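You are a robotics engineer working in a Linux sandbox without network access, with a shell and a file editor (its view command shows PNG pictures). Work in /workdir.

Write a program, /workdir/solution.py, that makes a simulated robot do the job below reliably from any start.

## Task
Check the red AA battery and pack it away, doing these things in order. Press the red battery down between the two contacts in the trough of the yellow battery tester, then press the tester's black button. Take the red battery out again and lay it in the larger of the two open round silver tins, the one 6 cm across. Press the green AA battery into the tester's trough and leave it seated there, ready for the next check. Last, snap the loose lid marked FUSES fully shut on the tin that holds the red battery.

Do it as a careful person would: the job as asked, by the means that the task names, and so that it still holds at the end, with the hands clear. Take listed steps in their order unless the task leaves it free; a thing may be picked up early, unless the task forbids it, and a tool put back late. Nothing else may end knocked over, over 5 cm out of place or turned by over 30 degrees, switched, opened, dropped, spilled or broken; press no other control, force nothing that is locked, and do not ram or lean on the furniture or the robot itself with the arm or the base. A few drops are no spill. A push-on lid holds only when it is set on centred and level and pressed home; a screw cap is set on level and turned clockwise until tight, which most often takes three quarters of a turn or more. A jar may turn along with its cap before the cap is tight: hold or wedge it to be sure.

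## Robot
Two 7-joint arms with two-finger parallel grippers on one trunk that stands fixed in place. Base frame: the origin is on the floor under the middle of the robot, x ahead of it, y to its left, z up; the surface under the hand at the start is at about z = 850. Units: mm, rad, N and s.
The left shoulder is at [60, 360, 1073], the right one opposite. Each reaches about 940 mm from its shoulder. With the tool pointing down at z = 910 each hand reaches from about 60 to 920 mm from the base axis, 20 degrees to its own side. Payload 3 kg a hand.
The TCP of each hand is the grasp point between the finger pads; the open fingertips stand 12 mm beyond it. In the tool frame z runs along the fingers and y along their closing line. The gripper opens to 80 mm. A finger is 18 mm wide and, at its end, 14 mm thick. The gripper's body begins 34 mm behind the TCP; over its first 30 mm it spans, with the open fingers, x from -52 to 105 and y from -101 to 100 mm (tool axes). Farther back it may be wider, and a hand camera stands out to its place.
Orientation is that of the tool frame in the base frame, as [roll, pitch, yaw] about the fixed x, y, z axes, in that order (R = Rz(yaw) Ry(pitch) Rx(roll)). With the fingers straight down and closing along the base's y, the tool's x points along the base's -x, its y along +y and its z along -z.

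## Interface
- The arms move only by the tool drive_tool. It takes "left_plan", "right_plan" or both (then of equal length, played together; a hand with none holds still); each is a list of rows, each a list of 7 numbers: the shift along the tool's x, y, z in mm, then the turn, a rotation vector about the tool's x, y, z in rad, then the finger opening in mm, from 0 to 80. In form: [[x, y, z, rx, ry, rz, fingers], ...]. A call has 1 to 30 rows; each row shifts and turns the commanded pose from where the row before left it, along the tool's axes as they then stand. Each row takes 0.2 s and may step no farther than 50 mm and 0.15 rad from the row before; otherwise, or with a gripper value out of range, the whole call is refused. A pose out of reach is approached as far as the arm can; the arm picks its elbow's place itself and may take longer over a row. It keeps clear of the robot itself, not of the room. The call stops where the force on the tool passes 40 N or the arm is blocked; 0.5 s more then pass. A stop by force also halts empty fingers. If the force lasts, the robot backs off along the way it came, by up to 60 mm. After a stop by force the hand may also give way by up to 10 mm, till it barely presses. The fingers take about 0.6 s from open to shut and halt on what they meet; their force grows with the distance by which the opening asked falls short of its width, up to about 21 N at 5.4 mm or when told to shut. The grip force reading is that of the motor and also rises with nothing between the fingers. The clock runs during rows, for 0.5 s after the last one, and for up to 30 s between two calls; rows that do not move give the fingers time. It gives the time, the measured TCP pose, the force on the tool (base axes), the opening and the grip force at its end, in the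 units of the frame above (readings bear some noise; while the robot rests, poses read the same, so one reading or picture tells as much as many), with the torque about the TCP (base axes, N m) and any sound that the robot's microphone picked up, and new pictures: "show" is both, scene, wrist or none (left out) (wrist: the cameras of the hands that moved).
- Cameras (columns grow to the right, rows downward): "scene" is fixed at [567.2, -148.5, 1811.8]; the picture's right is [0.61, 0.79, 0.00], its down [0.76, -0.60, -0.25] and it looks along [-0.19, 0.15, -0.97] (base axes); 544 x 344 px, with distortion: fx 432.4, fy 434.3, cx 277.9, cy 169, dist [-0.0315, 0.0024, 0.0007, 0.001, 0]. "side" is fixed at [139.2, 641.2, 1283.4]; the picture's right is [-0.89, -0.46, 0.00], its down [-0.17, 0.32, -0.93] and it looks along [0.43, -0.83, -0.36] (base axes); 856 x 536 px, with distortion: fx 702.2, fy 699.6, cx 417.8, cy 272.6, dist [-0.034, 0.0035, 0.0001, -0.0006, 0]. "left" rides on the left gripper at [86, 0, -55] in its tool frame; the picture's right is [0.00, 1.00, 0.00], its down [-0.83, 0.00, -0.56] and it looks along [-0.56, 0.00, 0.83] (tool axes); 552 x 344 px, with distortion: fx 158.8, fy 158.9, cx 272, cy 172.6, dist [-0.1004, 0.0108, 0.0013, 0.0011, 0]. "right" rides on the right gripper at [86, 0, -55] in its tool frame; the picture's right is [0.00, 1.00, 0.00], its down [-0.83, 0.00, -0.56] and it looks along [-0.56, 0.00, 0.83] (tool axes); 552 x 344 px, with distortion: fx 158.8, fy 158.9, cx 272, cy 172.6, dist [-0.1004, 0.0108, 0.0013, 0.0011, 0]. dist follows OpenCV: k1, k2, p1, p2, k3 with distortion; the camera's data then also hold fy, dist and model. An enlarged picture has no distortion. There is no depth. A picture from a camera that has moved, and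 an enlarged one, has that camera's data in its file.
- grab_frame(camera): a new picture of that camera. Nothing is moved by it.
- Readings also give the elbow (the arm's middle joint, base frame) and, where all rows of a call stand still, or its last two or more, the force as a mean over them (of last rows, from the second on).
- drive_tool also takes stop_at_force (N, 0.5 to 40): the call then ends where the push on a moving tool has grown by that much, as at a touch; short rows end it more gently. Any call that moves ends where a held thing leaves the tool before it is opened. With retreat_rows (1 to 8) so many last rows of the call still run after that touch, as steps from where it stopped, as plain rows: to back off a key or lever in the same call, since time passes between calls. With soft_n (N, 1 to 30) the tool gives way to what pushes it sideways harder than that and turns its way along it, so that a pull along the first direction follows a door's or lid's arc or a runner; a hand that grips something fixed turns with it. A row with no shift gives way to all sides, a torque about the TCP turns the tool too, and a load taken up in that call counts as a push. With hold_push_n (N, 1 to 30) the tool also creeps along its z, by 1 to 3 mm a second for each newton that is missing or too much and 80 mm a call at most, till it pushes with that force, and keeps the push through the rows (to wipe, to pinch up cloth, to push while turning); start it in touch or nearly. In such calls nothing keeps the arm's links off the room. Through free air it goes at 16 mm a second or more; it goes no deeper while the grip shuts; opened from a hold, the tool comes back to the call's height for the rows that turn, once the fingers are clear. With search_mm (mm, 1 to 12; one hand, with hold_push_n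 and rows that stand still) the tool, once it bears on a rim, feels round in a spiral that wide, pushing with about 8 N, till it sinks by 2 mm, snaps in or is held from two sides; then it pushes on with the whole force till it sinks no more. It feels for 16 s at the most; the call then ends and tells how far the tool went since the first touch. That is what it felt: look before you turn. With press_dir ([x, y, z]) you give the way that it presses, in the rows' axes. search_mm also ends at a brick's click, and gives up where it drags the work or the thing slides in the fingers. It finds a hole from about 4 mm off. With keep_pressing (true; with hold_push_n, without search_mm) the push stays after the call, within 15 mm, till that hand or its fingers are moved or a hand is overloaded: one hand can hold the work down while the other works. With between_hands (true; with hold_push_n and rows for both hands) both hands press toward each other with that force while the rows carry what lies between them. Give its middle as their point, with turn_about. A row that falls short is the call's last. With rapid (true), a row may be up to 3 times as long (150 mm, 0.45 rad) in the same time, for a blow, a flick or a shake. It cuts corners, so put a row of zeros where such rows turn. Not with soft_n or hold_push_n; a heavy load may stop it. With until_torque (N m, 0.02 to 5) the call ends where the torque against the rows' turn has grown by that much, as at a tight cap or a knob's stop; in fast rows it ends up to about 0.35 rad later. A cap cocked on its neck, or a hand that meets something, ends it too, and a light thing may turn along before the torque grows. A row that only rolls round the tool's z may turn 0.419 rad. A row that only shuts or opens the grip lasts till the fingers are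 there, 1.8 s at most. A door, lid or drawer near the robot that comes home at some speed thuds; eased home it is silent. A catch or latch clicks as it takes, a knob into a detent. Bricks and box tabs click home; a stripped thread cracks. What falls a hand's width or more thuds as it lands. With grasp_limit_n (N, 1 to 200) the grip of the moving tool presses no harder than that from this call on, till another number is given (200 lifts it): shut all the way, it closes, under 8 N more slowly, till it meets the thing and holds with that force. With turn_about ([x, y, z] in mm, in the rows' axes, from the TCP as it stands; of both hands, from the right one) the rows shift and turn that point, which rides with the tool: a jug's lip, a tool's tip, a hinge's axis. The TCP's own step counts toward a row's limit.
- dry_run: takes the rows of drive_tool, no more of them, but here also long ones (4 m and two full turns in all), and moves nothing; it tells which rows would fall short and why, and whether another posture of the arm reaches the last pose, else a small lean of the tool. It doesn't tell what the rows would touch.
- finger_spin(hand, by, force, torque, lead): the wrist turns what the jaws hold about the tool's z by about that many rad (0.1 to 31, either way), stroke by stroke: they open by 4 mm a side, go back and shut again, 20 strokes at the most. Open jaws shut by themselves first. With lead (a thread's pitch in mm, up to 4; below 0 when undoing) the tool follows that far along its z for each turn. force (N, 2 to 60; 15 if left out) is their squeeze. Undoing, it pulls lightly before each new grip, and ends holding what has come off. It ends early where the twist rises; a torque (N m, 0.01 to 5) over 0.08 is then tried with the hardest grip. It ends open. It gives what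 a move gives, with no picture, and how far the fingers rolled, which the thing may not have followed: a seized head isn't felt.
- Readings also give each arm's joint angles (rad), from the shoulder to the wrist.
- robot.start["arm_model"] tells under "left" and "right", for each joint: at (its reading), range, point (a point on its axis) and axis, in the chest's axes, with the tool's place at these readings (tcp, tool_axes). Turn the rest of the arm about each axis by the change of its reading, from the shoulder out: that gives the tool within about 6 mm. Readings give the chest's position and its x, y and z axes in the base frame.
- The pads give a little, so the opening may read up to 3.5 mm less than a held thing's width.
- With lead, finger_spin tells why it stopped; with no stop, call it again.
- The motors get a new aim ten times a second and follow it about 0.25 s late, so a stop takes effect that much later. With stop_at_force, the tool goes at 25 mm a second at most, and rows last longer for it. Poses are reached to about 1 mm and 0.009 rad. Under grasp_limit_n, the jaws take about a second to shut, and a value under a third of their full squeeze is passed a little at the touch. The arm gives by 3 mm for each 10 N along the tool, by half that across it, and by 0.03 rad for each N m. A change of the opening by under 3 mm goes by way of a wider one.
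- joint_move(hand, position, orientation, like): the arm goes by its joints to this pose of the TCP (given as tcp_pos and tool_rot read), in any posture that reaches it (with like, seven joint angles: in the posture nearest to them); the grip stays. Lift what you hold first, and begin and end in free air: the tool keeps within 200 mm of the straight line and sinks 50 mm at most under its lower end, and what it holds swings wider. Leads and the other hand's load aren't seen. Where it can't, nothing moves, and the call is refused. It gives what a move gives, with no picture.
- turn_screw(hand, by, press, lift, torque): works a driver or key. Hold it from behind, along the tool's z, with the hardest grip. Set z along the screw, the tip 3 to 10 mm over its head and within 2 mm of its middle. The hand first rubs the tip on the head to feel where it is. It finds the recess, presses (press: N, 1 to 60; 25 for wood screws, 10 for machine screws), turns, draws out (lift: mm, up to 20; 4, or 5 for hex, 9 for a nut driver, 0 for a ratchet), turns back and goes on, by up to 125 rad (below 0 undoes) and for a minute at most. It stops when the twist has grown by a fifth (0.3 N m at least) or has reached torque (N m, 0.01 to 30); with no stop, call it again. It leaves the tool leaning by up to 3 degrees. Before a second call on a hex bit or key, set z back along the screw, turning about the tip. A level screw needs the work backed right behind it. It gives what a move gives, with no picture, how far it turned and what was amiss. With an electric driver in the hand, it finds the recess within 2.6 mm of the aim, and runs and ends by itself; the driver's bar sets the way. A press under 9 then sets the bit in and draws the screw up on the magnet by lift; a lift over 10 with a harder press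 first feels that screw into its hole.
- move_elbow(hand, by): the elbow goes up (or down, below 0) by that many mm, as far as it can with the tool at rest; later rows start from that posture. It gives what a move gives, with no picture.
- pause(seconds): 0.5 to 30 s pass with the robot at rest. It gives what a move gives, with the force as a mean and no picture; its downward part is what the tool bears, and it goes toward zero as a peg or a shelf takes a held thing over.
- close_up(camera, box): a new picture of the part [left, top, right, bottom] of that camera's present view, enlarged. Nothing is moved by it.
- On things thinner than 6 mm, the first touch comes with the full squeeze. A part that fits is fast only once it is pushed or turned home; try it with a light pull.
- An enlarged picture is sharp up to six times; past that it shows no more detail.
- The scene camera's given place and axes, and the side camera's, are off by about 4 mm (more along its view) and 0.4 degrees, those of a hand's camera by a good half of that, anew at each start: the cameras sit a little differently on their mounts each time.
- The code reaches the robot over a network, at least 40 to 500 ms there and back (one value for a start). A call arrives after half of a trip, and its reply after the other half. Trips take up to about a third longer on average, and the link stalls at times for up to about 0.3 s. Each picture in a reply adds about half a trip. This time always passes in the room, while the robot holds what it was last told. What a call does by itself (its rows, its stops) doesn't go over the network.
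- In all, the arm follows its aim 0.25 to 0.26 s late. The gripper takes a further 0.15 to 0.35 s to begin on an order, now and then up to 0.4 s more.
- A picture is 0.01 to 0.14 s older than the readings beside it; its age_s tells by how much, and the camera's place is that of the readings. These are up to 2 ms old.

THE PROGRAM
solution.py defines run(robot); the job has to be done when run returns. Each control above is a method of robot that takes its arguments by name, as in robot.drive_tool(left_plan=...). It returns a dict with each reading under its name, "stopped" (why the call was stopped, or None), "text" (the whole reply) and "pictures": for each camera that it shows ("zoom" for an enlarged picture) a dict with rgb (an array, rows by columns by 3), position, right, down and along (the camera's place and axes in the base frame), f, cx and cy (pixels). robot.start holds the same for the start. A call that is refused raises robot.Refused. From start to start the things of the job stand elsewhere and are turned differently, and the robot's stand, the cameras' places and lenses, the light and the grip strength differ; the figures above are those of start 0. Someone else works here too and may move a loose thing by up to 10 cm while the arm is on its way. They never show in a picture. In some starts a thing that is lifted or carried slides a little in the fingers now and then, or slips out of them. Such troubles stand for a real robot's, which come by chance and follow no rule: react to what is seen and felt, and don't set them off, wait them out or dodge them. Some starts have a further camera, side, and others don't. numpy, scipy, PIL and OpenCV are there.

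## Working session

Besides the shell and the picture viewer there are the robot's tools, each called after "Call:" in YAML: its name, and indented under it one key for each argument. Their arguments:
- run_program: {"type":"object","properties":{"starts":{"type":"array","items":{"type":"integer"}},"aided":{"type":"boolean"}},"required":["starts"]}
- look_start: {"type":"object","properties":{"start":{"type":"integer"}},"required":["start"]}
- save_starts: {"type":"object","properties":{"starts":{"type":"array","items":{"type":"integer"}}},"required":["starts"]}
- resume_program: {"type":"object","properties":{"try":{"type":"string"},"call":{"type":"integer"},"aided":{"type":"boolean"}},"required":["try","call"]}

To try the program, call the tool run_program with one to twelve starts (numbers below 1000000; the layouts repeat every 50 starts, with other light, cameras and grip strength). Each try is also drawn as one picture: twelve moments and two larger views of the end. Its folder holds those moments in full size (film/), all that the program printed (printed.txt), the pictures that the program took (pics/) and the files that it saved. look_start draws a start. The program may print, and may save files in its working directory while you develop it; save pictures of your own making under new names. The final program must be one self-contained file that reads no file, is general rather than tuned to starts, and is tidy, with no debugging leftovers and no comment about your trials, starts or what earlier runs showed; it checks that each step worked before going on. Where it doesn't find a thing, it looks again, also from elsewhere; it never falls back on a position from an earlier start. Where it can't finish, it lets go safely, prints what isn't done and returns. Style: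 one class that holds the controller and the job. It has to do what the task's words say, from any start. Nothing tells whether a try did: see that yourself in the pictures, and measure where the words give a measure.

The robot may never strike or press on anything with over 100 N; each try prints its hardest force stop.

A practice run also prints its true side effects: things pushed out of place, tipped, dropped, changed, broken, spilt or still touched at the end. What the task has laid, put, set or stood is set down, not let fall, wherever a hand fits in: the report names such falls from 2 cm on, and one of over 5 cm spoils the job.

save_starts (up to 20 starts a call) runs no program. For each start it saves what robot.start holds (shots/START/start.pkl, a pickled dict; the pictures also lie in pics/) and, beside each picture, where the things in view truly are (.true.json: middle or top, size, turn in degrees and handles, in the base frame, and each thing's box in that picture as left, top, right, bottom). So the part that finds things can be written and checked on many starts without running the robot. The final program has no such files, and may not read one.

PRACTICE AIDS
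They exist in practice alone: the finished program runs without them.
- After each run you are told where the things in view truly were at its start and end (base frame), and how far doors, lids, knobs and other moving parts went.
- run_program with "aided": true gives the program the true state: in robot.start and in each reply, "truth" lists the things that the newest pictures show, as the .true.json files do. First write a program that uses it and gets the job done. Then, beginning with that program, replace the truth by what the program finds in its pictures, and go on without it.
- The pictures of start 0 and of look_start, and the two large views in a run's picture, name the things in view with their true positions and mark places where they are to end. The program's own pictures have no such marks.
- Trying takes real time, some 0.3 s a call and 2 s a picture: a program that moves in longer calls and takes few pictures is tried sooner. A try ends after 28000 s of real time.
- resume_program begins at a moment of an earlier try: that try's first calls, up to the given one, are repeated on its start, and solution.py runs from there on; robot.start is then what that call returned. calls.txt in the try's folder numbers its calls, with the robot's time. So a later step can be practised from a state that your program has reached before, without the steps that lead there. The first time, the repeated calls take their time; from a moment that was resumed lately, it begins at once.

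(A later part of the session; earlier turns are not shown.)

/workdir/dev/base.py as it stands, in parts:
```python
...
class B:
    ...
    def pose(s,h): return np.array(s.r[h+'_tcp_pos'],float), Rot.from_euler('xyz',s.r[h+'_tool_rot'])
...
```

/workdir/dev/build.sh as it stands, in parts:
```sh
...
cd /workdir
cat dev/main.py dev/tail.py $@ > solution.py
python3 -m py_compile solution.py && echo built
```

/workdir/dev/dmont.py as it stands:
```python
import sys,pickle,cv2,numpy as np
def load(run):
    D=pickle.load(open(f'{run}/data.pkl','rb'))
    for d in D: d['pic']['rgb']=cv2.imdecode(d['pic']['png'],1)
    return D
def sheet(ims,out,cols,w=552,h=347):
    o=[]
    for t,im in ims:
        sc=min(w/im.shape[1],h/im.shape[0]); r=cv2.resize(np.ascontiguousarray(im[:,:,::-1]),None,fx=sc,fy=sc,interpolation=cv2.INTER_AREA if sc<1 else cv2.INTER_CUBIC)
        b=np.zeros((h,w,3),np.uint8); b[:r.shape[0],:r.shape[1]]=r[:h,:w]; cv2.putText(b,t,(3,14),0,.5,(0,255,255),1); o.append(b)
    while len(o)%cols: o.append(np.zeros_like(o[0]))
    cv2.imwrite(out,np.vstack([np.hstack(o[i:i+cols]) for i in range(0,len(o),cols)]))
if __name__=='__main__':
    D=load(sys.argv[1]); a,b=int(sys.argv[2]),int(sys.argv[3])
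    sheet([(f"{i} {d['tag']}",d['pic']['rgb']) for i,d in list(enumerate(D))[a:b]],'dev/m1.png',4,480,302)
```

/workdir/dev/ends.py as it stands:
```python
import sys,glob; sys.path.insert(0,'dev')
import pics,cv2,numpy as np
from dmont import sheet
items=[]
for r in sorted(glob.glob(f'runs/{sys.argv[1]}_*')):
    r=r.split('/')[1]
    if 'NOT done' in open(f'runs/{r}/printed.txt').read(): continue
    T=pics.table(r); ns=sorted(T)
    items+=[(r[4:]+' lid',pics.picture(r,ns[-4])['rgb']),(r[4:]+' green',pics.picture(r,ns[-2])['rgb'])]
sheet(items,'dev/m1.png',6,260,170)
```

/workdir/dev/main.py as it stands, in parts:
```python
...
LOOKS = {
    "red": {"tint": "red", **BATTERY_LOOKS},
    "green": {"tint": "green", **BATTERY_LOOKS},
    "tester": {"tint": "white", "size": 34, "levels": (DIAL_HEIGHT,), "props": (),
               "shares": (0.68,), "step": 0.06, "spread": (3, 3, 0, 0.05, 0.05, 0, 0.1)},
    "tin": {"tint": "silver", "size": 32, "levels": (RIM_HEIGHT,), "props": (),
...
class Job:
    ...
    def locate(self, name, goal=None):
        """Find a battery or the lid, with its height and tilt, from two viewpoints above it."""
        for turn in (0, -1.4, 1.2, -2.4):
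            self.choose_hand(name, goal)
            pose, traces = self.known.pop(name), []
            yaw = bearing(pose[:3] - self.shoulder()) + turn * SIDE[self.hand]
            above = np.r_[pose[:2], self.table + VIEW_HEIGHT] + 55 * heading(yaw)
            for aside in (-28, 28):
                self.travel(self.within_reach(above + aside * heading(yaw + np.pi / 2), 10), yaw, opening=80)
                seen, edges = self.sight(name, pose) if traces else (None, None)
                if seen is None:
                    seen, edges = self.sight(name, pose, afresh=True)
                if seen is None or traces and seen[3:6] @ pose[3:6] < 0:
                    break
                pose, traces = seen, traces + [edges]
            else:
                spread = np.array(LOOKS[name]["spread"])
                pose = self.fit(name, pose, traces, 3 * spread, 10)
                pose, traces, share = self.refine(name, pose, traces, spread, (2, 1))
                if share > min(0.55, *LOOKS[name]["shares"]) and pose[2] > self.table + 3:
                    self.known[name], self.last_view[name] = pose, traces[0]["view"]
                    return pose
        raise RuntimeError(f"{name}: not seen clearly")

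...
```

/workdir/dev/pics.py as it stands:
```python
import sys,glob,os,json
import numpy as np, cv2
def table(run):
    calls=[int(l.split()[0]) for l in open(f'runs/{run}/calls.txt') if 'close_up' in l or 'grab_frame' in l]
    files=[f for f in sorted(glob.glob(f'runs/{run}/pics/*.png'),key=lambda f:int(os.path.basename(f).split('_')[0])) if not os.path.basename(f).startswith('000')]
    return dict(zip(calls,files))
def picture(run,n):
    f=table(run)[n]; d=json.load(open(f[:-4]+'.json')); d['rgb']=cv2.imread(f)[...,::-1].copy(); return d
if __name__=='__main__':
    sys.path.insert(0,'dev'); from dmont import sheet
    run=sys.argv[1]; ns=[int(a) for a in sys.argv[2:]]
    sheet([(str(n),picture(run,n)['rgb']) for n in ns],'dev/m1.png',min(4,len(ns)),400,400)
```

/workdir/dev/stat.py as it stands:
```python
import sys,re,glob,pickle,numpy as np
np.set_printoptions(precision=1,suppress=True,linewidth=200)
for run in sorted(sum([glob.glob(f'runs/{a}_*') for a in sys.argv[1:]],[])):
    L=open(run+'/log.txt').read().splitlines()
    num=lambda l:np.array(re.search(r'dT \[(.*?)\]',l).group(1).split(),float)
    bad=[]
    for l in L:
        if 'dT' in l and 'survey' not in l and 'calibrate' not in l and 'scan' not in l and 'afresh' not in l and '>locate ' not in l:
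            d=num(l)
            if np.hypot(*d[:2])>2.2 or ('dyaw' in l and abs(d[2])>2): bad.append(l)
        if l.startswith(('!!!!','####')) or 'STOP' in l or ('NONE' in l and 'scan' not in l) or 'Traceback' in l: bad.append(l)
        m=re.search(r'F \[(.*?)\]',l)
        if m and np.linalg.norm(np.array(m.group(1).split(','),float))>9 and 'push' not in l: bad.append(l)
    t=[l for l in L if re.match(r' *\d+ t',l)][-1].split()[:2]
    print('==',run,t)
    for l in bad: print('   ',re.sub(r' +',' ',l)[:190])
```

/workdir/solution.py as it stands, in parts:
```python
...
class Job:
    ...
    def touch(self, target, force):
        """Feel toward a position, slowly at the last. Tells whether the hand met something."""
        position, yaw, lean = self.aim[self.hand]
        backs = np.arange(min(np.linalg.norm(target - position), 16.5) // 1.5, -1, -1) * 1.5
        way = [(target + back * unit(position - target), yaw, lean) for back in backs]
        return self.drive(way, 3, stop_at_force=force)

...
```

Call:
run_program:
  starts: [40,47,12,36,37,44,152,205]
  aided: true

```text
start 40: the program ran to its end; ended at 226 s after 160 calls; force stops 0; side effects: none; picture: runs/039_start40/film.png
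truly, at the start (base frame, mm): aa battery middle [589.0, 177.0, 857.0], turned -94.0 degrees; cell tester trough top [611.0, 70.0, 862.0], turned -90.0 degrees; cell tester test button middle [665.0, 39.0, 876.0], slid to -0.0 (shut 0.0, open 5.0); fuse tin middle [492.0, -102.0, 862.0], turned -75.0 degrees; aa battery middle [561.0, -21.0, 857.0], turned 145.0 degrees; cell tester spring contact middle [611.0, 100.0, 869.0], slid to -0.0 (shut 0.0, open 1.0); fuse tin lid middle [590.0, -210.0, 856.0], turned -90.0 degrees; cell tester middle [644.0, 70.0, 862.0], turned -90.0 degrees; kitchen scale tare button middle [764.0, -5.0, 869.0], slid to -0.0 (shut 0.0, open 2.0); aa battery middle [737.0, 350.0, 857.0], turned -82.0 degrees; pick-up magnet middle [740.0, -80.0, 872.0], turned -90.0 degrees; silver disc tin middle [837.0, -428.0, 871.0], turned -90.0 degrees; kitchen scale middle [850.0, 50.0, 859.0], turned -90.0 degrees
truly, at the end (base frame, mm): aa battery middle [500.0, -101.0, 861.0], turned -90.0 degrees; cell tester trough top [613.0, 69.0, 862.0], turned -90.0 degrees; cell tester test button middle [666.0, 38.0, 876.0], slid to -0.0 (shut 0.0, open 5.0); fuse tin middle [500.0, -100.0, 862.0], turned -75.0 degrees; aa battery middle [615.0, 69.0, 869.0], turned 90.0 degrees; paint brush middle [580.0, 750.0, 788.0], turned -86.0 degrees
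truly, parts that move: cell tester test button slides from 0 (shut) to 5 (open) mm: -0 at the start, -0 to 5 on the way, -0 at the end; cell tester spring contact slides from 0 (shut) to 1 (open) mm: -0 at the start, -0 to 0.2 on the way, -0 at the end; kitchen scale tare button slides from 0 (shut) to 2 (open) mm: -0 at the start, -0 to -0 on the way, -0 at the end; cell tester plunger contact slides from 0 (shut) to 7 (open) mm: 0 at the start, 0 to 5.2 on the way, 0 at the end; blue binder clip jaw turns from 0 (shut) to 38 (open) degrees: -0 at the start, -0 to -0 on the way, -0 at the end; blue binder clip lever turns from 0 (shut) to 160 (open) degrees: -0 at the start, -0 to -0 on the way, -0 at the end; blue binder clip lever turns from 0 (shut) to 160 (open) degrees: -0 at the start, -0 to -0 on the way, -0 at the end; blue binder clip lever turns from 0 (shut) to 160 (open) degrees: -0 at the start, -0 to -0 on the way, -0 at the end
Done: seat the red battery in the tester and press the button
Done: lay the red battery in the large tin
Done: seat the green battery in the tester
Done: snap the lid shut on the tin
Done: confirm that the green battery is still seated

start 47: the program ran to its end; ended at 274 s after 151 calls; force stops 0; side effects: none; picture: runs/039_start47/film.png
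truly, at the start (base frame, mm): aa battery middle [543.0, 356.0, 857.0], turned -54.0 degrees; cell tester trough top [561.0, 120.0, 862.0], turned -90.0 degrees; cell tester test button middle [615.0, 89.0, 876.0], slid to -0.0 (shut 0.0, open 5.0); fuse tin middle [438.0, -77.0, 862.0], turned -119.0 degrees; aa battery middle [488.0, 30.0, 857.0], turned -146.0 degrees; fuse tin lid middle [540.0, -160.0, 856.0], turned -90.0 degrees; cell tester spring contact middle [561.0, 150.0, 869.0], slid to -0.0 (shut 0.0, open 1.0); cell tester middle [594.0, 120.0, 862.0], turned -90.0 degrees; pick-up magnet middle [690.0, -30.0, 872.0], turned -90.0 degrees; aa battery middle [687.0, 400.0, 857.0], turned -82.0 degrees; silver disc tin middle [787.0, -378.0, 871.0], turned -90.0 degrees; kitchen scale tare button middle [714.0, 45.0, 869.0], slid to -0.0 (shut 0.0, open 2.0); kitchen scale middle [800.0, 100.0, 859.0], turned -90.0 degrees
truly, at the end (base frame, mm): aa battery middle [441.0, -83.0, 861.0], turned -91.0 degrees; cell tester trough top [561.0, 121.0, 862.0], turned -91.0 degrees; cell tester test button middle [614.0, 89.0, 876.0], slid to -0.0 (shut 0.0, open 5.0); fuse tin middle [441.0, -84.0, 862.0], turned -119.0 degrees; aa battery middle [559.0, 121.0, 869.0], turned -91.0 degrees; paint brush middle [530.0, 800.0, 788.0], turned -86.0 degrees; aa battery middle [687.0, 400.0, 857.0], turned -82.0 degrees; glass bowl middle [749.0, -584.0, 890.0], turned -90.0 degrees
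truly, parts that move: cell tester test button slides from 0 (shut) to 5 (open) mm: -0 at the start, -0 to 5 on the way, -0 at the end; cell tester spring contact slides from 0 (shut) to 1 (open) mm: -0 at the start, -0 to 0.2 on the way, -0 at the end; kitchen scale tare button slides from 0 (shut) to 2 (open) mm: -0 at the start, -0 to -0 on the way, -0 at the end; cell tester plunger contact slides from 0 (shut) to 7 (open) mm: 0 at the start, 0 to 5.2 on the way, 0 at the end; top right parts cabinet drawer slides from 0 (shut) to 125 (open) mm: 0 at the start, 0 to 0 on the way, 0 at the end; middle right parts cabinet drawer slides from 0 (shut) to 125 (open) mm: 0 at the start, 0 to 0 on the way, 0 at the end
Done: seat the red battery in the tester and press the button
Done: lay the red battery in the large tin
Done: seat the green battery in the tester
Done: snap the lid shut on the tin
Done: confirm that the green battery is still seated

start 12: the program ran to its end; ended at 243 s after 166 calls; force stops 0; side effects: none; picture: runs/039_start12/film.png
truly, at the start (base frame, mm): aa battery middle [630.0, 179.0, 857.0], turned -16.0 degrees; cell tester trough top [661.0, 70.0, 862.0], turned -90.0 degrees; cell tester test button middle [715.0, 39.0, 876.0], slid to -0.0 (shut 0.0, open 5.0); fuse tin middle [576.0, -116.0, 862.0], turned -138.0 degrees; aa battery middle [570.0, -24.0, 857.0], turned 29.0 degrees; cell tester spring contact middle [661.0, 100.0, 869.0], slid to -0.0 (shut 0.0, open 1.0); cell tester plunger contact middle [661.0, 38.0, 869.0], slid to 0.0 (shut 0.0, open 7.0); cell tester middle [694.0, 70.0, 862.0], turned -90.0 degrees; fuse tin lid middle [640.0, -210.0, 856.0], turned -90.0 degrees; pick-up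 magnet middle [790.0, -80.0, 872.0], turned -90.0 degrees; kitchen scale tare button middle [814.0, -5.0, 869.0], slid to -0.0 (shut 0.0, open 2.0)
truly, at the end (base frame, mm): aa battery middle [583.0, -113.0, 861.0], turned -88.0 degrees; cell tester trough top [662.0, 69.0, 862.0], turned -90.0 degrees; cell tester test button middle [716.0, 38.0, 876.0], slid to -0.0 (shut 0.0, open 5.0); fuse tin middle [584.0, -113.0, 862.0], turned -136.0 degrees; aa battery middle [664.0, 69.0, 869.0], turned 90.0 degrees; paint brush middle [630.0, 750.0, 788.0], turned -86.0 degrees
truly, parts that move: cell tester test button slides from 0 (shut) to 5 (open) mm: -0 at the start, -0 to 5 on the way, -0 at the end; cell tester spring contact slides from 0 (shut) to 1 (open) mm: -0 at the start, -0 to 0.2 on the way, -0 at the end; cell tester plunger contact slides from 0 (shut) to 7 (open) mm: 0 at the start, 0 to 5.2 on the way, 0 at the end; kitchen scale tare button slides from 0 (shut) to 2 (open) mm: -0 at the start, -0 to -0 on the way, -0 at the end
Done: seat the red battery in the tester and press the button
Done: lay the red battery in the large tin
Done: seat the green battery in the tester
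Done: snap the lid shut on the tin
Done: confirm that the green battery is still seated

start 36: the program ran to its end; ended at 210 s after 160 calls; force stops 0; side effects: none; picture: runs/039_start36/film.png
truly, at the start (base frame, mm): aa battery middle [532.0, 216.0, 857.0], turned 124.0 degrees; cell tester trough top [561.0, 120.0, 862.0], turned -90.0 degrees; cell tester test button middle [615.0, 89.0, 876.0], slid to -0.0 (shut 0.0, open 5.0); fuse tin middle [595.0, -46.0, 862.0], turned -125.0 degrees; aa battery middle [465.0, 24.0, 857.0], turned -141.0 degrees; aa battery middle [687.0, 400.0, 857.0], turned -82.0 degrees; cell tester middle [594.0, 120.0, 862.0], turned -90.0 degrees; cell tester plunger contact middle [561.0, 88.0, 869.0], slid to 0.0 (shut 0.0, open 7.0); fuse tin lid middle [540.0, -160.0, 856.0], turned -90.0 degrees; screw tin lid middle [830.0, 425.0, 867.0], turned -90.0 degrees; screw tin middle [830.0, 425.0, 861.0], turned -90.0 degrees; silver disc tin middle [787.0, -378.0, 871.0], turned -90.0 degrees; steel parts dish middle [875.0, 285.0, 871.0], turned -90.0 degrees; kitchen scale tare button middle [714.0, 45.0, 869.0], slid to -0.0 (shut 0.0, open 2.0); kitchen scale middle [800.0, 100.0, 859.0], turned -90.0 degrees; pick-up magnet middle [690.0, -30.0, 872.0], turned -90.0 degrees
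truly, at the end (base frame, mm): aa battery middle [600.0, -48.0, 861.0], turned 92.0 degrees; cell tester trough top [562.0, 119.0, 862.0], turned -91.0 degrees; cell tester test button middle [615.0, 88.0, 876.0], slid to -0.0 (shut 0.0, open 5.0); fuse tin middle [602.0, -49.0, 862.0], turned -123.0 degrees; aa battery middle [564.0, 119.0, 869.0], turned -91.0 degrees; paint brush middle [530.0, 800.0, 788.0], turned -86.0 degrees; aa battery middle [687.0, 400.0, 857.0], turned -82.0 degrees; glass bowl middle [749.0, -584.0, 890.0], turned -90.0 degrees
truly, parts that move: cell tester test button slides from 0 (shut) to 5 (open) mm: -0 at the start, -0 to 5 on the way, -0 at the end; cell tester plunger contact slides from 0 (shut) to 7 (open) mm: 0 at the start, 0 to 5.2 on the way, 0 at the end; kitchen scale tare button slides from 0 (shut) to 2 (open) mm: -0 at the start, -0 to -0 on the way, -0 at the end; cell tester spring contact slides from 0 (shut) to 1 (open) mm: -0 at the start, -0 to 0.2 on the way, -0 at the end; blue binder clip jaw turns from 0 (shut) to 38 (open) degrees: -0 at the start, -0 to -0 on the way, -0 at the end
Setback: red: it has been moved
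Done: seat the red battery in the tester and press the button
Done: lay the red battery in the large tin
Done: seat the green battery in the tester
Done: snap the lid shut on the tin
Done: confirm that the green battery is still seated

start 37: the program ran to its end; ended at 223 s after 165 calls; force stops 0; side effects: none; picture: runs/039_start37/film.png
truly, at the start (base frame, mm): aa battery middle [537.0, 166.0, 857.0], turned -7.0 degrees; cell tester trough top [561.0, 20.0, 862.0], turned -90.0 degrees; cell tester test button middle [615.0, -11.0, 876.0], slid to -0.0 (shut 0.0, open 5.0); fuse tin middle [449.0, -339.0, 862.0], turned 108.0 degrees; aa battery middle [465.0, -68.0, 857.0], turned 138.0 degrees; cell tester middle [594.0, 20.0, 862.0], turned -90.0 degrees; cell tester plunger contact middle [561.0, -12.0, 869.0], slid to 0.0 (shut 0.0, open 7.0); kitchen scale tare button middle [714.0, -55.0, 869.0], slid to -0.0 (shut 0.0, open 2.0); kitchen scale middle [800.0, 0.0, 859.0], turned -90.0 degrees; aa battery middle [687.0, 300.0, 857.0], turned -82.0 degrees; pick-up magnet middle [690.0, -130.0, 872.0], turned -90.0 degrees; fuse tin lid middle [540.0, -260.0, 856.0], turned -90.0 degrees; steel parts dish middle [875.0, 185.0, 871.0], turned -90.0 degrees; screw tin lid middle [830.0, 325.0, 867.0], turned -90.0 degrees; screw tin middle [830.0, 325.0, 861.0], turned -90.0 degrees
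truly, at the end (base frame, mm): aa battery middle [458.0, -340.0, 861.0], turned -91.0 degrees; cell tester trough top [562.0, 20.0, 862.0], turned -91.0 degrees; cell tester test button middle [616.0, -12.0, 876.0], slid to -0.0 (shut 0.0, open 5.0); fuse tin middle [455.0, -339.0, 862.0], turned 108.0 degrees; aa battery middle [564.0, 22.0, 869.0], turned 89.0 degrees; fuse tin lid middle [455.0, -339.0, 871.0], turned -99.0 degrees; paint brush middle [530.0, 700.0, 788.0], turned -86.0 degrees; glass bowl middle [749.0, -684.0, 890.0], turned -90.0 degrees
truly, parts that move: cell tester test button slides from 0 (shut) to 5 (open) mm: -0 at the start, -0 to 5 on the way, -0 at the end; cell tester plunger contact slides from 0 (shut) to 7 (open) mm: 0 at the start, 0 to 5.2 on the way, 0 at the end; kitchen scale tare button slides from 0 (shut) to 2 (open) mm: -0 at the start, -0 to -0 on the way, -0 at the end; cell tester spring contact slides from 0 (shut) to 1 (open) mm: -0 at the start, -0 to 0.2 on the way, -0 at the end; small binder clip jaw turns from 0 (shut) to 38 (open) degrees: -0 at the start, -0 to -0 on the way, -0 at the end
Done: seat the red battery in the tester and press the button
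Done: lay the red battery in the large tin
Done: seat the green battery in the tester
Done: snap the lid shut on the tin
Done: confirm that the green battery is still seated

start 44: the program ran to its end; ended at 266 s after 163 calls; force stops 0; side effects: none; picture: runs/039_start44/film.png
truly, at the start (base frame, mm): aa battery middle [550.0, 224.0, 857.0], turned 63.0 degrees; cell tester trough top [561.0, 70.0, 862.0], turned -90.0 degrees; cell tester test button middle [615.0, 39.0, 876.0], slid to -0.0 (shut 0.0, open 5.0); fuse tin middle [633.0, -284.0, 862.0], turned -75.0 degrees; aa battery middle [497.0, -11.0, 857.0], turned -171.0 degrees; fuse tin lid middle [540.0, -210.0, 856.0], turned -90.0 degrees; cell tester spring contact middle [561.0, 100.0, 869.0], slid to -0.0 (shut 0.0, open 1.0); cell tester middle [594.0, 70.0, 862.0], turned -90.0 degrees; silver disc tin middle [787.0, -428.0, 871.0], turned -90.0 degrees; pick-up magnet middle [690.0, -80.0, 872.0], turned -90.0 degrees; aa battery middle [687.0, 350.0, 857.0], turned -82.0 degrees; kitchen scale tare button middle [714.0, -5.0, 869.0], slid to -0.0 (shut 0.0, open 2.0)
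truly, at the end (base frame, mm): aa battery middle [641.0, -284.0, 861.0], turned 89.0 degrees; cell tester trough top [563.0, 70.0, 862.0], turned -90.0 degrees; cell tester test button middle [616.0, 38.0, 876.0], slid to -0.0 (shut 0.0, open 5.0); fuse tin middle [641.0, -284.0, 862.0], turned -75.0 degrees; aa battery middle [563.0, 69.0, 869.0], turned -90.0 degrees; paint brush middle [530.0, 750.0, 788.0], turned -86.0 degrees; glass bowl middle [749.0, -634.0, 890.0], turned -90.0 degrees; fuse tin lid middle [641.0, -284.0, 871.0], turned -100.0 degrees; aa battery middle [687.0, 350.0, 857.0], turned -82.0 degrees
truly, parts that move: cell tester test button slides from 0 (shut) to 5 (open) mm: -0 at the start, -0 to 5 on the way, -0 at the end; cell tester spring contact slides from 0 (shut) to 1 (open) mm: -0 at the start, -0 to 0.2 on the way, -0 at the end; kitchen scale tare button slides from 0 (shut) to 2 (open) mm: -0 at the start, -0 to -0 on the way, -0 at the end; cell tester plunger contact slides from 0 (shut) to 7 (open) mm: 0 at the start, 0 to 5.2 on the way, 0 at the end; blue binder clip jaw turns from 0 (shut) to 38 (open) degrees: -0 at the start, -0 to -0 on the way, -0 at the end; blue binder clip lever turns from 0 (shut) to 160 (open) degrees: -0 at the start, -0 to -0 on the way, -0 at the end; blue binder clip lever turns from 0 (shut) to 160 (open) degrees: -0 at the start, -0 to -0 on the way, -0 at the end; blue binder clip lever turns from 0 (shut) to 160 (open) degrees: -0 at the start, -0 to -0 on the way, -0 at the end
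Done: seat the red battery in the tester and press the button
Done: lay the red battery in the large tin
Done: seat the green battery in the tester
Done: snap the lid shut on the tin
Done: confirm that the green battery is still seated

start 152: the program ran to its end; ended at 297 s after 174 calls; force stops 0; side effects: none; picture: runs/039_start152/film.png
truly, at the start (base frame, mm): aa battery middle [623.0, 246.0, 857.0], turned 123.0 degrees; cell tester trough top [661.0, 20.0, 862.0], turned -90.0 degrees; cell tester test button middle [715.0, -11.0, 876.0], slid to -0.0 (shut 0.0, open 5.0); fuse tin middle [529.0, -196.0, 862.0], turned -115.0 degrees; aa battery middle [582.0, -45.0, 857.0], turned 102.0 degrees; fuse tin lid middle [640.0, -260.0, 856.0], turned -90.0 degrees; aa battery middle [787.0, 300.0, 857.0], turned -82.0 degrees; cell tester middle [694.0, 20.0, 862.0], turned -90.0 degrees; cell tester plunger contact middle [661.0, -12.0, 869.0], slid to 0.0 (shut 0.0, open 7.0); kitchen scale tare button middle [814.0, -55.0, 869.0], slid to -0.0 (shut 0.0, open 2.0); screw tin lid middle [930.0, 325.0, 867.0], turned -90.0 degrees; screw tin middle [930.0, 325.0, 861.0], turned -90.0 degrees; kitchen scale middle [900.0, 0.0, 859.0], turned -90.0 degrees; steel parts dish middle [975.0, 185.0, 871.0], turned -90.0 degrees
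truly, at the end (base frame, mm): aa battery middle [536.0, -193.0, 861.0], turned 91.0 degrees; cell tester trough top [663.0, 19.0, 862.0], turned -90.0 degrees; cell tester test button middle [716.0, -12.0, 876.0], slid to -0.0 (shut 0.0, open 5.0); fuse tin middle [537.0, -193.0, 862.0], turned -114.0 degrees; aa battery middle [662.0, 20.0, 869.0], turned 89.0 degrees; paint brush middle [630.0, 700.0, 788.0], turned -86.0 degrees; fuse tin lid middle [537.0, -194.0, 871.0], turned -81.0 degrees
truly, parts that move: cell tester test button slides from 0 (shut) to 5 (open) mm: -0 at the start, -0 to 5 on the way, -0 at the end; cell tester plunger contact slides from 0 (shut) to 7 (open) mm: 0 at the start, 0 to 5.2 on the way, 0 at the end; kitchen scale tare button slides from 0 (shut) to 2 (open) mm: -0 at the start, -0 to -0 on the way, -0 at the end; cell tester spring contact slides from 0 (shut) to 1 (open) mm: -0 at the start, -0 to 0.2 on the way, -0 at the end; blue binder clip jaw turns from 0 (shut) to 38 (open) degrees: -0 at the start, -0 to -0 on the way, -0 at the end; top right parts cabinet drawer slides from 0 (shut) to 125 (open) mm: 0 at the start, 0 to 0 on the way, 0 at the end; middle right parts cabinet drawer slides from 0 (shut) to 125 (open) mm: 0 at the start, 0 to 0 on the way, 0 at the end
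Setback: red: slipped out of the fingers
Done: seat the red battery in the tester and press the button
Done: lay the red battery in the large tin
Done: seat the green battery in the tester
Done: snap the lid shut on the tin
Done: confirm that the green battery is still seated

start 205: the program ran to its end; ended at 246 s after 167 calls; force stops 0; side effects: none; picture: runs/039_start205/film.png
truly, at the start (base frame, mm): aa battery middle [581.0, 130.0, 857.0], turned 122.0 degrees; cell tester trough top [611.0, 20.0, 862.0], turned -90.0 degrees; cell tester test button middle [665.0, -11.0, 876.0], slid to -0.0 (shut 0.0, open 5.0); fuse tin middle [498.0, -340.0, 862.0], turned -58.0 degrees; aa battery middle [555.0, -70.0, 857.0], turned 28.0 degrees; cell tester spring contact middle [611.0, 50.0, 869.0], slid to -0.0 (shut 0.0, open 1.0); cell tester middle [644.0, 20.0, 862.0], turned -90.0 degrees; fuse tin lid middle [590.0, -260.0, 856.0], turned -90.0 degrees; aa battery middle [737.0, 300.0, 857.0], turned -82.0 degrees; kitchen scale tare button middle [764.0, -55.0, 869.0], slid to -0.0 (shut 0.0, open 2.0); kitchen scale middle [850.0, 0.0, 859.0], turned -90.0 degrees; pick-up magnet middle [740.0, -130.0, 872.0], turned -90.0 degrees; steel parts dish middle [925.0, 185.0, 871.0], turned -90.0 degrees; screw tin lid middle [880.0, 325.0, 867.0], turned -90.0 degrees; screw tin middle [880.0, 325.0, 861.0], turned -90.0 degrees
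truly, at the end (base frame, mm): aa battery middle [503.0, -340.0, 861.0], turned 91.0 degrees; cell tester trough top [612.0, 19.0, 862.0], turned -90.0 degrees; cell tester test button middle [666.0, -12.0, 876.0], slid to -0.0 (shut 0.0, open 5.0); fuse tin middle [504.0, -339.0, 862.0], turned -57.0 degrees; aa battery middle [614.0, 19.0, 869.0], turned 91.0 degrees; fuse tin lid middle [504.0, -339.0, 871.0], turned -98.0 degrees; paint brush middle [580.0, 700.0, 788.0], turned -86.0 degrees
truly, parts that move: cell tester test button slides from 0 (shut) to 5 (open) mm: -0 at the start, -0 to 5 on the way, -0 at the end; cell tester spring contact slides from 0 (shut) to 1 (open) mm: -0 at the start, -0 to 0.2 on the way, -0 at the end; kitchen scale tare button slides from 0 (shut) to 2 (open) mm: -0 at the start, -0 to -0 on the way, -0 at the end; cell tester plunger contact slides from 0 (shut) to 7 (open) mm: 0 at the start, 0 to 5.2 on the way, 0 at the end; small binder clip jaw turns from 0 (shut) to 38 (open) degrees: -0 at the start, -0 to -0 on the way, -0 at the end; blue binder clip jaw turns from 0 (shut) to 38 (open) degrees: -0 at the start, -0 to -0 on the way, -0 at the end; blue binder clip lever turns from 0 (shut) to 160 (open) degrees: -0 at the start, -0 to -0 on the way, -0 at the end
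Done: seat the red battery in the tester and press the button
Done: lay the red battery in the large tin
Done: seat the green battery in the tester
Done: snap the lid shut on the tin
Done: confirm that the green battery is still seated
```

```bash
cd /workdir && cp dev/main_v4.py solution.py; python3 dev/stat.py 039; for r in runs/039_*; do grep -h ">touch>drive\| [lr] touch>drive" $r/log.txt | sed "s|^|$r |"; done > /tmp/touch.txt
python3 - <<'E'
import re,collections
d=collections.defaultdict(collections.Counter)
for l in open('/tmp/touch.txt'):
    m=re.search(r' [lr] (\S+) rows(\d+).*?w [\d.]+ ?(TOUCH (\d+))?',l)
    ch=m.group(1).split('>')
    ch=[c for c in ch if c not in('spoiled','once','touch','drive')]
    key='>'.join(ch[-2:])
    d[key][ 'none' if not m.group(3) else int(m.group(2))-int(m.group(4))]+=1
for k,v in d.items(): print(k,sorted(v.items(),key=str))
E
grep -h -B1 -A2 "grasp>shift" runs/039_*/log.txt | cut -c1-170; grep -h "CAL" runs/039_*/log.txt | sed -E 's/.*table ([0-9.]+).*/\1/' | tr '\n' ' '; grep -h "shut_tin>push\|test_red>push\|seat>push" runs/039_*/log.txt | cut -c1-150; python3 dev/ends.py 039
```

```text
== runs/039_start12 ['166', 't243.0']
    147 sight shut_tin>hook_lid>check_hold lid [ 566.63 -120.82 900.99 -0.16 -0.06 0.98 -0. ] 0.88 dT [-2.37 -0.82 4.99]
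== runs/039_start152 ['174', 't296.6']
     43 t70.1 l test_red>seat>approach>travel>move>drive rows16 [656.4, 103.9, 899.8] F [0.2, -0.2, -0.5] w 0.0 STOP stopped in row 12 (left hand): the held thing left the tool; the commanded po
    !!!! RuntimeError('red: slipped out of the fingers')
     85 sight pack_red>take_battery>refresh red [663.02 19.89 868.04 0.01 1. -0.01 0.08] 0.93 dT [ 1.02 -2.11 -0.96] dyaw -0.5 tilt 13
== runs/039_start205 ['167', 't246.3']
    121 sight seat>lower_battery>check_hold green [612.79 21.38 887.38 -0. 1. 0.01 -1. ] 0.83 dT [ 0.79 2.38 -1.62] dyaw 0.0 tilt 16
== runs/039_start36 ['160', 't209.7']
     39 sight test_red>seat>take_battery>refresh red NONE at [531.86 216.28 857.54] -1 
    !!!! RuntimeError('red: it has been moved')
    115 sight seat>lower_battery>check_hold green [563.46 120.94 886.58 0.01 -1. 0. -0.02] 0.78 dT [0.46 2.94 0.58] dyaw 0.3 tilt 17
== runs/039_start37 ['165', 't223.4']
    119 sight seat>lower_battery>check_hold green [561.94 17.79 886.95 0.01 1. -0.02 0.02] 0.92 dT [-0.06 -2.21 0.95] dyaw 0.5 tilt 15
== runs/039_start40 ['160', 't225.8']
     45 sight test_red>seat>lower_battery>check_hold red [611.82 67.4 887.11 -0. -1. 0.01 0.91] 0.83 dT [ 1.82 -2.6 -0.89] dyaw -0.2 tilt 16
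    100 sight seat>take_battery>refresh green [563.06 -20.22 856.52 -0.83 0.56 -0.01 -1.59] 0.75 dT [ 2.06 0.78 -0.48] dyaw 0.6 tilt 0
    106 sight seat>lower_battery>check_hold green [613.79 68.51 886.84 -0. 1. -0.02 0.25] 0.78 dT [ 1.79 -2.49 -1.16] dyaw 0.3 tilt 15
== runs/039_start44 ['163', 't265.8']
== runs/039_start47 ['151', 't273.4']
calibrate>feel_table [(1, 1), (3, 1), (5, 1), (6, 1), (7, 1), (8, 2), (9, 1)]
seat>take_battery [('none', 13), (0, 4)]
seat>lower_battery [(4, 1), (5, 4), (6, 4), (7, 7)]
test_red>seat [(2, 2), (3, 6)]
pack_red>take_battery [(0, 1), (1, 7)]
to_shelf>set_down [(3, 4), (4, 4)]
take_battery>grip_deeper [('none', 8)]
pack_red>lower_battery [(2, 2), (3, 4), (4, 2)]
seat [(2, 5), (3, 3)]
shut_tin>take_lid [('none', 8)]
shut_tin>hook_lid [(1, 1), (2, 3), (3, 3), (4, 1)]
shut_tin [(4, 7), (6, 1)]
 42 t54.2 l test_red>seat>take_battery>touch>drive rows21 [629.6, 178.4, 862.6] F [-0.1, -0.1, 0.6] w 25.0 TOUCH 21
 43 t55.4 l test_red>seat>take_battery>grasp>shift>move>drive rows2 [630.3, 177.7, 863.3] F [0.9, 0.5, 0.8] w 25.0 
 44 t56.7 l test_red>seat>take_battery>grasp>fingers>drive rows1 [630.3, 177.7, 863.2] F [-0.5, 0.7, 1.0] w 13.1 
       hold [0.89 0.   6.43] [-1.    0.01  0.02]
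--
 40 t64.5 l test_red>seat>take_battery>touch>drive rows21 [623.5, 246.8, 862.6] F [0.2, -0.8, -0.2] w 24.8 TOUCH 21
 41 t65.8 l test_red>seat>take_battery>grasp>shift>move>drive rows2 [623.4, 246.7, 863.7] F [-0.2, 0.4, -0.3] w 24.8 
 42 t67.0 l test_red>seat>take_battery>grasp>fingers>drive rows1 [623.3, 246.7, 863.6] F [-0.1, 0.1, -0.8] w 13.0 
       hold [-0.77 -0.    7.92] [ 1. -0.  0.]
--
115 t167.2 r seat>take_battery>touch>drive rows21 [554.5, -70.3, 862.2] F [-0.2, 0.0, 0.1] w 24.5 TOUCH 21
116 t168.2 r seat>take_battery>grasp>shift>move>drive rows2 [554.2, -70.5, 863.3] F [-1.0, 0.0, 0.3] w 24.5 
117 t169.5 r seat>take_battery>grasp>fingers>drive rows1 [555.1, -70.2, 863.5] F [-1.3, -0.5, 0.1] w 13.2 
       hold [-0.6   0.    7.42] [-1.   -0.   -0.01]
--
 39 t50.5 l test_red>seat>take_battery>touch>drive rows21 [590.8, 176.3, 862.8] F [0.6, 0.6, 0.0] w 24.8 
 40 t51.6 l test_red>seat>take_battery>grasp>shift>move>drive rows2 [590.5, 176.1, 864.9] F [-0.9, -0.1, -1.2] w 24.8 
 41 t52.8 l test_red>seat>take_battery>grasp>fingers>drive rows1 [590.5, 176.1, 864.9] F [0.0, -0.5, 0.2] w 13.1 
       hold [ 0.42 -0.    9.15] [-1.   -0.   -0.03]
--
 99 t177.6 l seat>take_battery>touch>drive rows21 [488.7, 27.9, 862.6] F [-0.9, 0.2, 0.2] w 25.0 TOUCH 21
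100 t179.0 l seat>take_battery>grasp>shift>move>drive rows2 [487.8, 28.4, 863.7] F [-0.5, -0.1, 0.4] w 25.0 
101 t180.5 l seat>take_battery>grasp>fingers>drive rows1 [487.8, 28.4, 863.7] F [-0.2, -0.3, -1.2] w 13.5 
       hold [ 0.56 -0.    8.19] [-1.    0.   -0.05]
850.3 850.3 850.1 850.1 850.2 850.2 850.2 850.5 850.5 850.2 850.2 850.3 850.3 850.3  59 t77.8 l test_red>seat>push>drive rows9 [662.2, 68.5, 888.0] F [-1.3, 1.5, 10.4] w 0.0 
 66 t87.1 l test_red>push>drive rows13 [715.6, 37.1, 886.6] F [-0.5, 0.8, 7.2] w 0.0  heard: click, click
122 t170.2 l seat>push>drive rows9 [662.4, 68.8, 888.3] F [-0.6, 1.6, 9.6] w 0.0 
158 t230.6 r shut_tin>push>drive rows15 [584.9, -113.2, 888.1] F [-2.2, -1.0, 20.8] w 0.0 
 69 t112.6 l test_red>seat>push>drive rows9 [661.5, 18.8, 888.3] F [-2.2, 1.1, 10.5] w 0.1 
 76 t123.4 l test_red>push>drive rows13 [714.2, -11.9, 886.6] F [-1.1, -0.1, 8.0] w 0.1  heard: click, click
130 t213.3 l seat>push>drive rows9 [661.7, 19.0, 888.0] F [-0.3, 1.2, 9.9] w 0.0 
166 t282.3 r shut_tin>push>drive rows15 [536.6, -192.4, 888.0] F [-1.4, -0.8, 21.5] w 0.1 
 58 t77.5 l test_red>seat>push>drive rows9 [611.4, 19.5, 888.1] F [-1.1, 3.2, 9.6] w 0.0 
 65 t86.7 l test_red>push>drive rows13 [665.7, -12.2, 886.8] F [-0.6, -1.3, 7.7] w 0.0  heard: click, click
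132 t190.4 r seat>push>drive rows9 [613.4, 20.4, 888.3] F [-1.1, 0.2, 8.7] w 0.3 
158 t232.1 r shut_tin>push>drive rows15 [506.8, -338.8, 887.9] F [-1.1, 0.1, 21.9] w 0.0 
 65 t76.9 l test_red>seat>push>drive rows9 [561.5, 120.1, 888.1] F [-2.0, -0.5, 10.1] w 0.0 
 72 t85.6 l test_red>push>drive rows13 [616.1, 88.7, 886.6] F [-1.6, 1.0, 7.4] w 0.0  heard: click, click
126 t159.7 l seat>push>drive rows9 [562.8, 119.3, 888.2] F [0.6, 0.9, 9.3] w 0.0 
152 t199.5 l shut_tin>push>drive rows15 [603.2, -50.8, 888.0] F [-2.3, 3.0, 23.5] w 0.0 
 59 t69.2 l test_red>seat>push>drive rows9 [561.4, 18.9, 888.4] F [-2.9, 1.2, 10.7] w 0.0 
 66 t77.7 l test_red>push>drive rows13 [615.0, -11.9, 886.6] F [0.1, -0.8, 7.9] w 0.0  heard: click, click
130 t172.9 r seat>push>drive rows9 [560.8, 20.5, 888.1] F [-1.2, -2.2, 10.2] w 0.3 
157 t211.4 r shut_tin>push>drive rows15 [454.4, -337.7, 888.2] F [-1.7, 0.5, 21.4] w 0.2 
 56 t71.9 l test_red>seat>push>drive rows9 [612.2, 69.3, 888.3] F [-0.4, 1.2, 9.4] w 0.0 
 63 t81.0 l test_red>push>drive rows13 [666.7, 37.4, 886.5] F [-1.7, 1.6, 8.3] w 0.0  heard: click, click
117 t155.1 l seat>push>drive rows9 [613.1, 68.8, 888.3] F [-1.8, 1.2, 8.9] w 0.0 
152 t213.7 r shut_tin>push>drive rows15 [501.4, -100.4, 888.0] F [-2.1, -0.9, 22.1] w 0.4 
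 59 t85.7 l test_red>seat>push>drive rows9 [562.8, 70.1, 888.2] F [-1.8, 1.0, 10.1] w 0.0 
 66 t96.1 l test_red>push>drive rows13 [616.7, 38.8, 886.7] F [-0.5, 0.5, 9.3] w 0.0  heard: click, click
129 t205.2 r seat>push>drive rows9 [563.4, 70.3, 888.1] F [-0.9, -1.3, 9.5] w 0.0 
155 t251.5 r shut_tin>push>drive rows15 [643.9, -283.4, 888.1] F [-2.3, -0.3, 21.4] w 0.0 
 54 t94.6 l test_red>seat>push>drive rows9 [561.4, 118.9, 888.0] F [-0.4, 0.5, 9.7] w 0.0 
 61 t106.3 l test_red>push>drive rows13 [615.2, 88.9, 886.7] F [-0.4, 0.4, 8.3] w 0.0  heard: click, click
116 t206.8 l seat>push>drive rows9 [560.8, 120.6, 888.2] F [-2.4, 1.3, 9.8] w 0.2 
143 t259.0 l shut_tin>push>drive rows15 [445.1, -85.1, 888.1] F [-2.0, 1.8, 19.9] w 0.0  heard: snap
```

```bash
cd /workdir && python3 - <<'E'
p='dev/main.py'
s=open(p).read()
a='''and pose[2] > self.table + 3:
                    self.known[name]'''
b='''and pose[2] > self.table + 3:
                    pose[2] = max(pose[2], self.table + min(LOOKS[name]["levels"]))
                    self.known[name]'''
assert s.count(a)==1
open(p,'w').write(s.replace(a,b))
E
cp dev/main.py dev/main_v5.py && cp dev/main.py solution.py && python3 -m py_compile solution.py && cat dev/ends.py && grep -n "truth\|open(\|pickle" solution.py
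```

```text
import sys,glob; sys.path.insert(0,'dev')
import pics,cv2,numpy as np
from dmont import sheet
items=[]
for r in sorted(glob.glob(f'runs/{sys.argv[1]}_*')):
    r=r.split('/')[1]
    if 'NOT done' in open(f'runs/{r}/printed.txt').read(): continue
    T=pics.table(r); ns=sorted(T)
    items+=[(r[4:]+' lid',pics.picture(r,ns[-4])['rgb']),(r[4:]+' green',pics.picture(r,ns[-2])['rgb'])]
sheet(items,'dev/m1.png',6,260,170)
```

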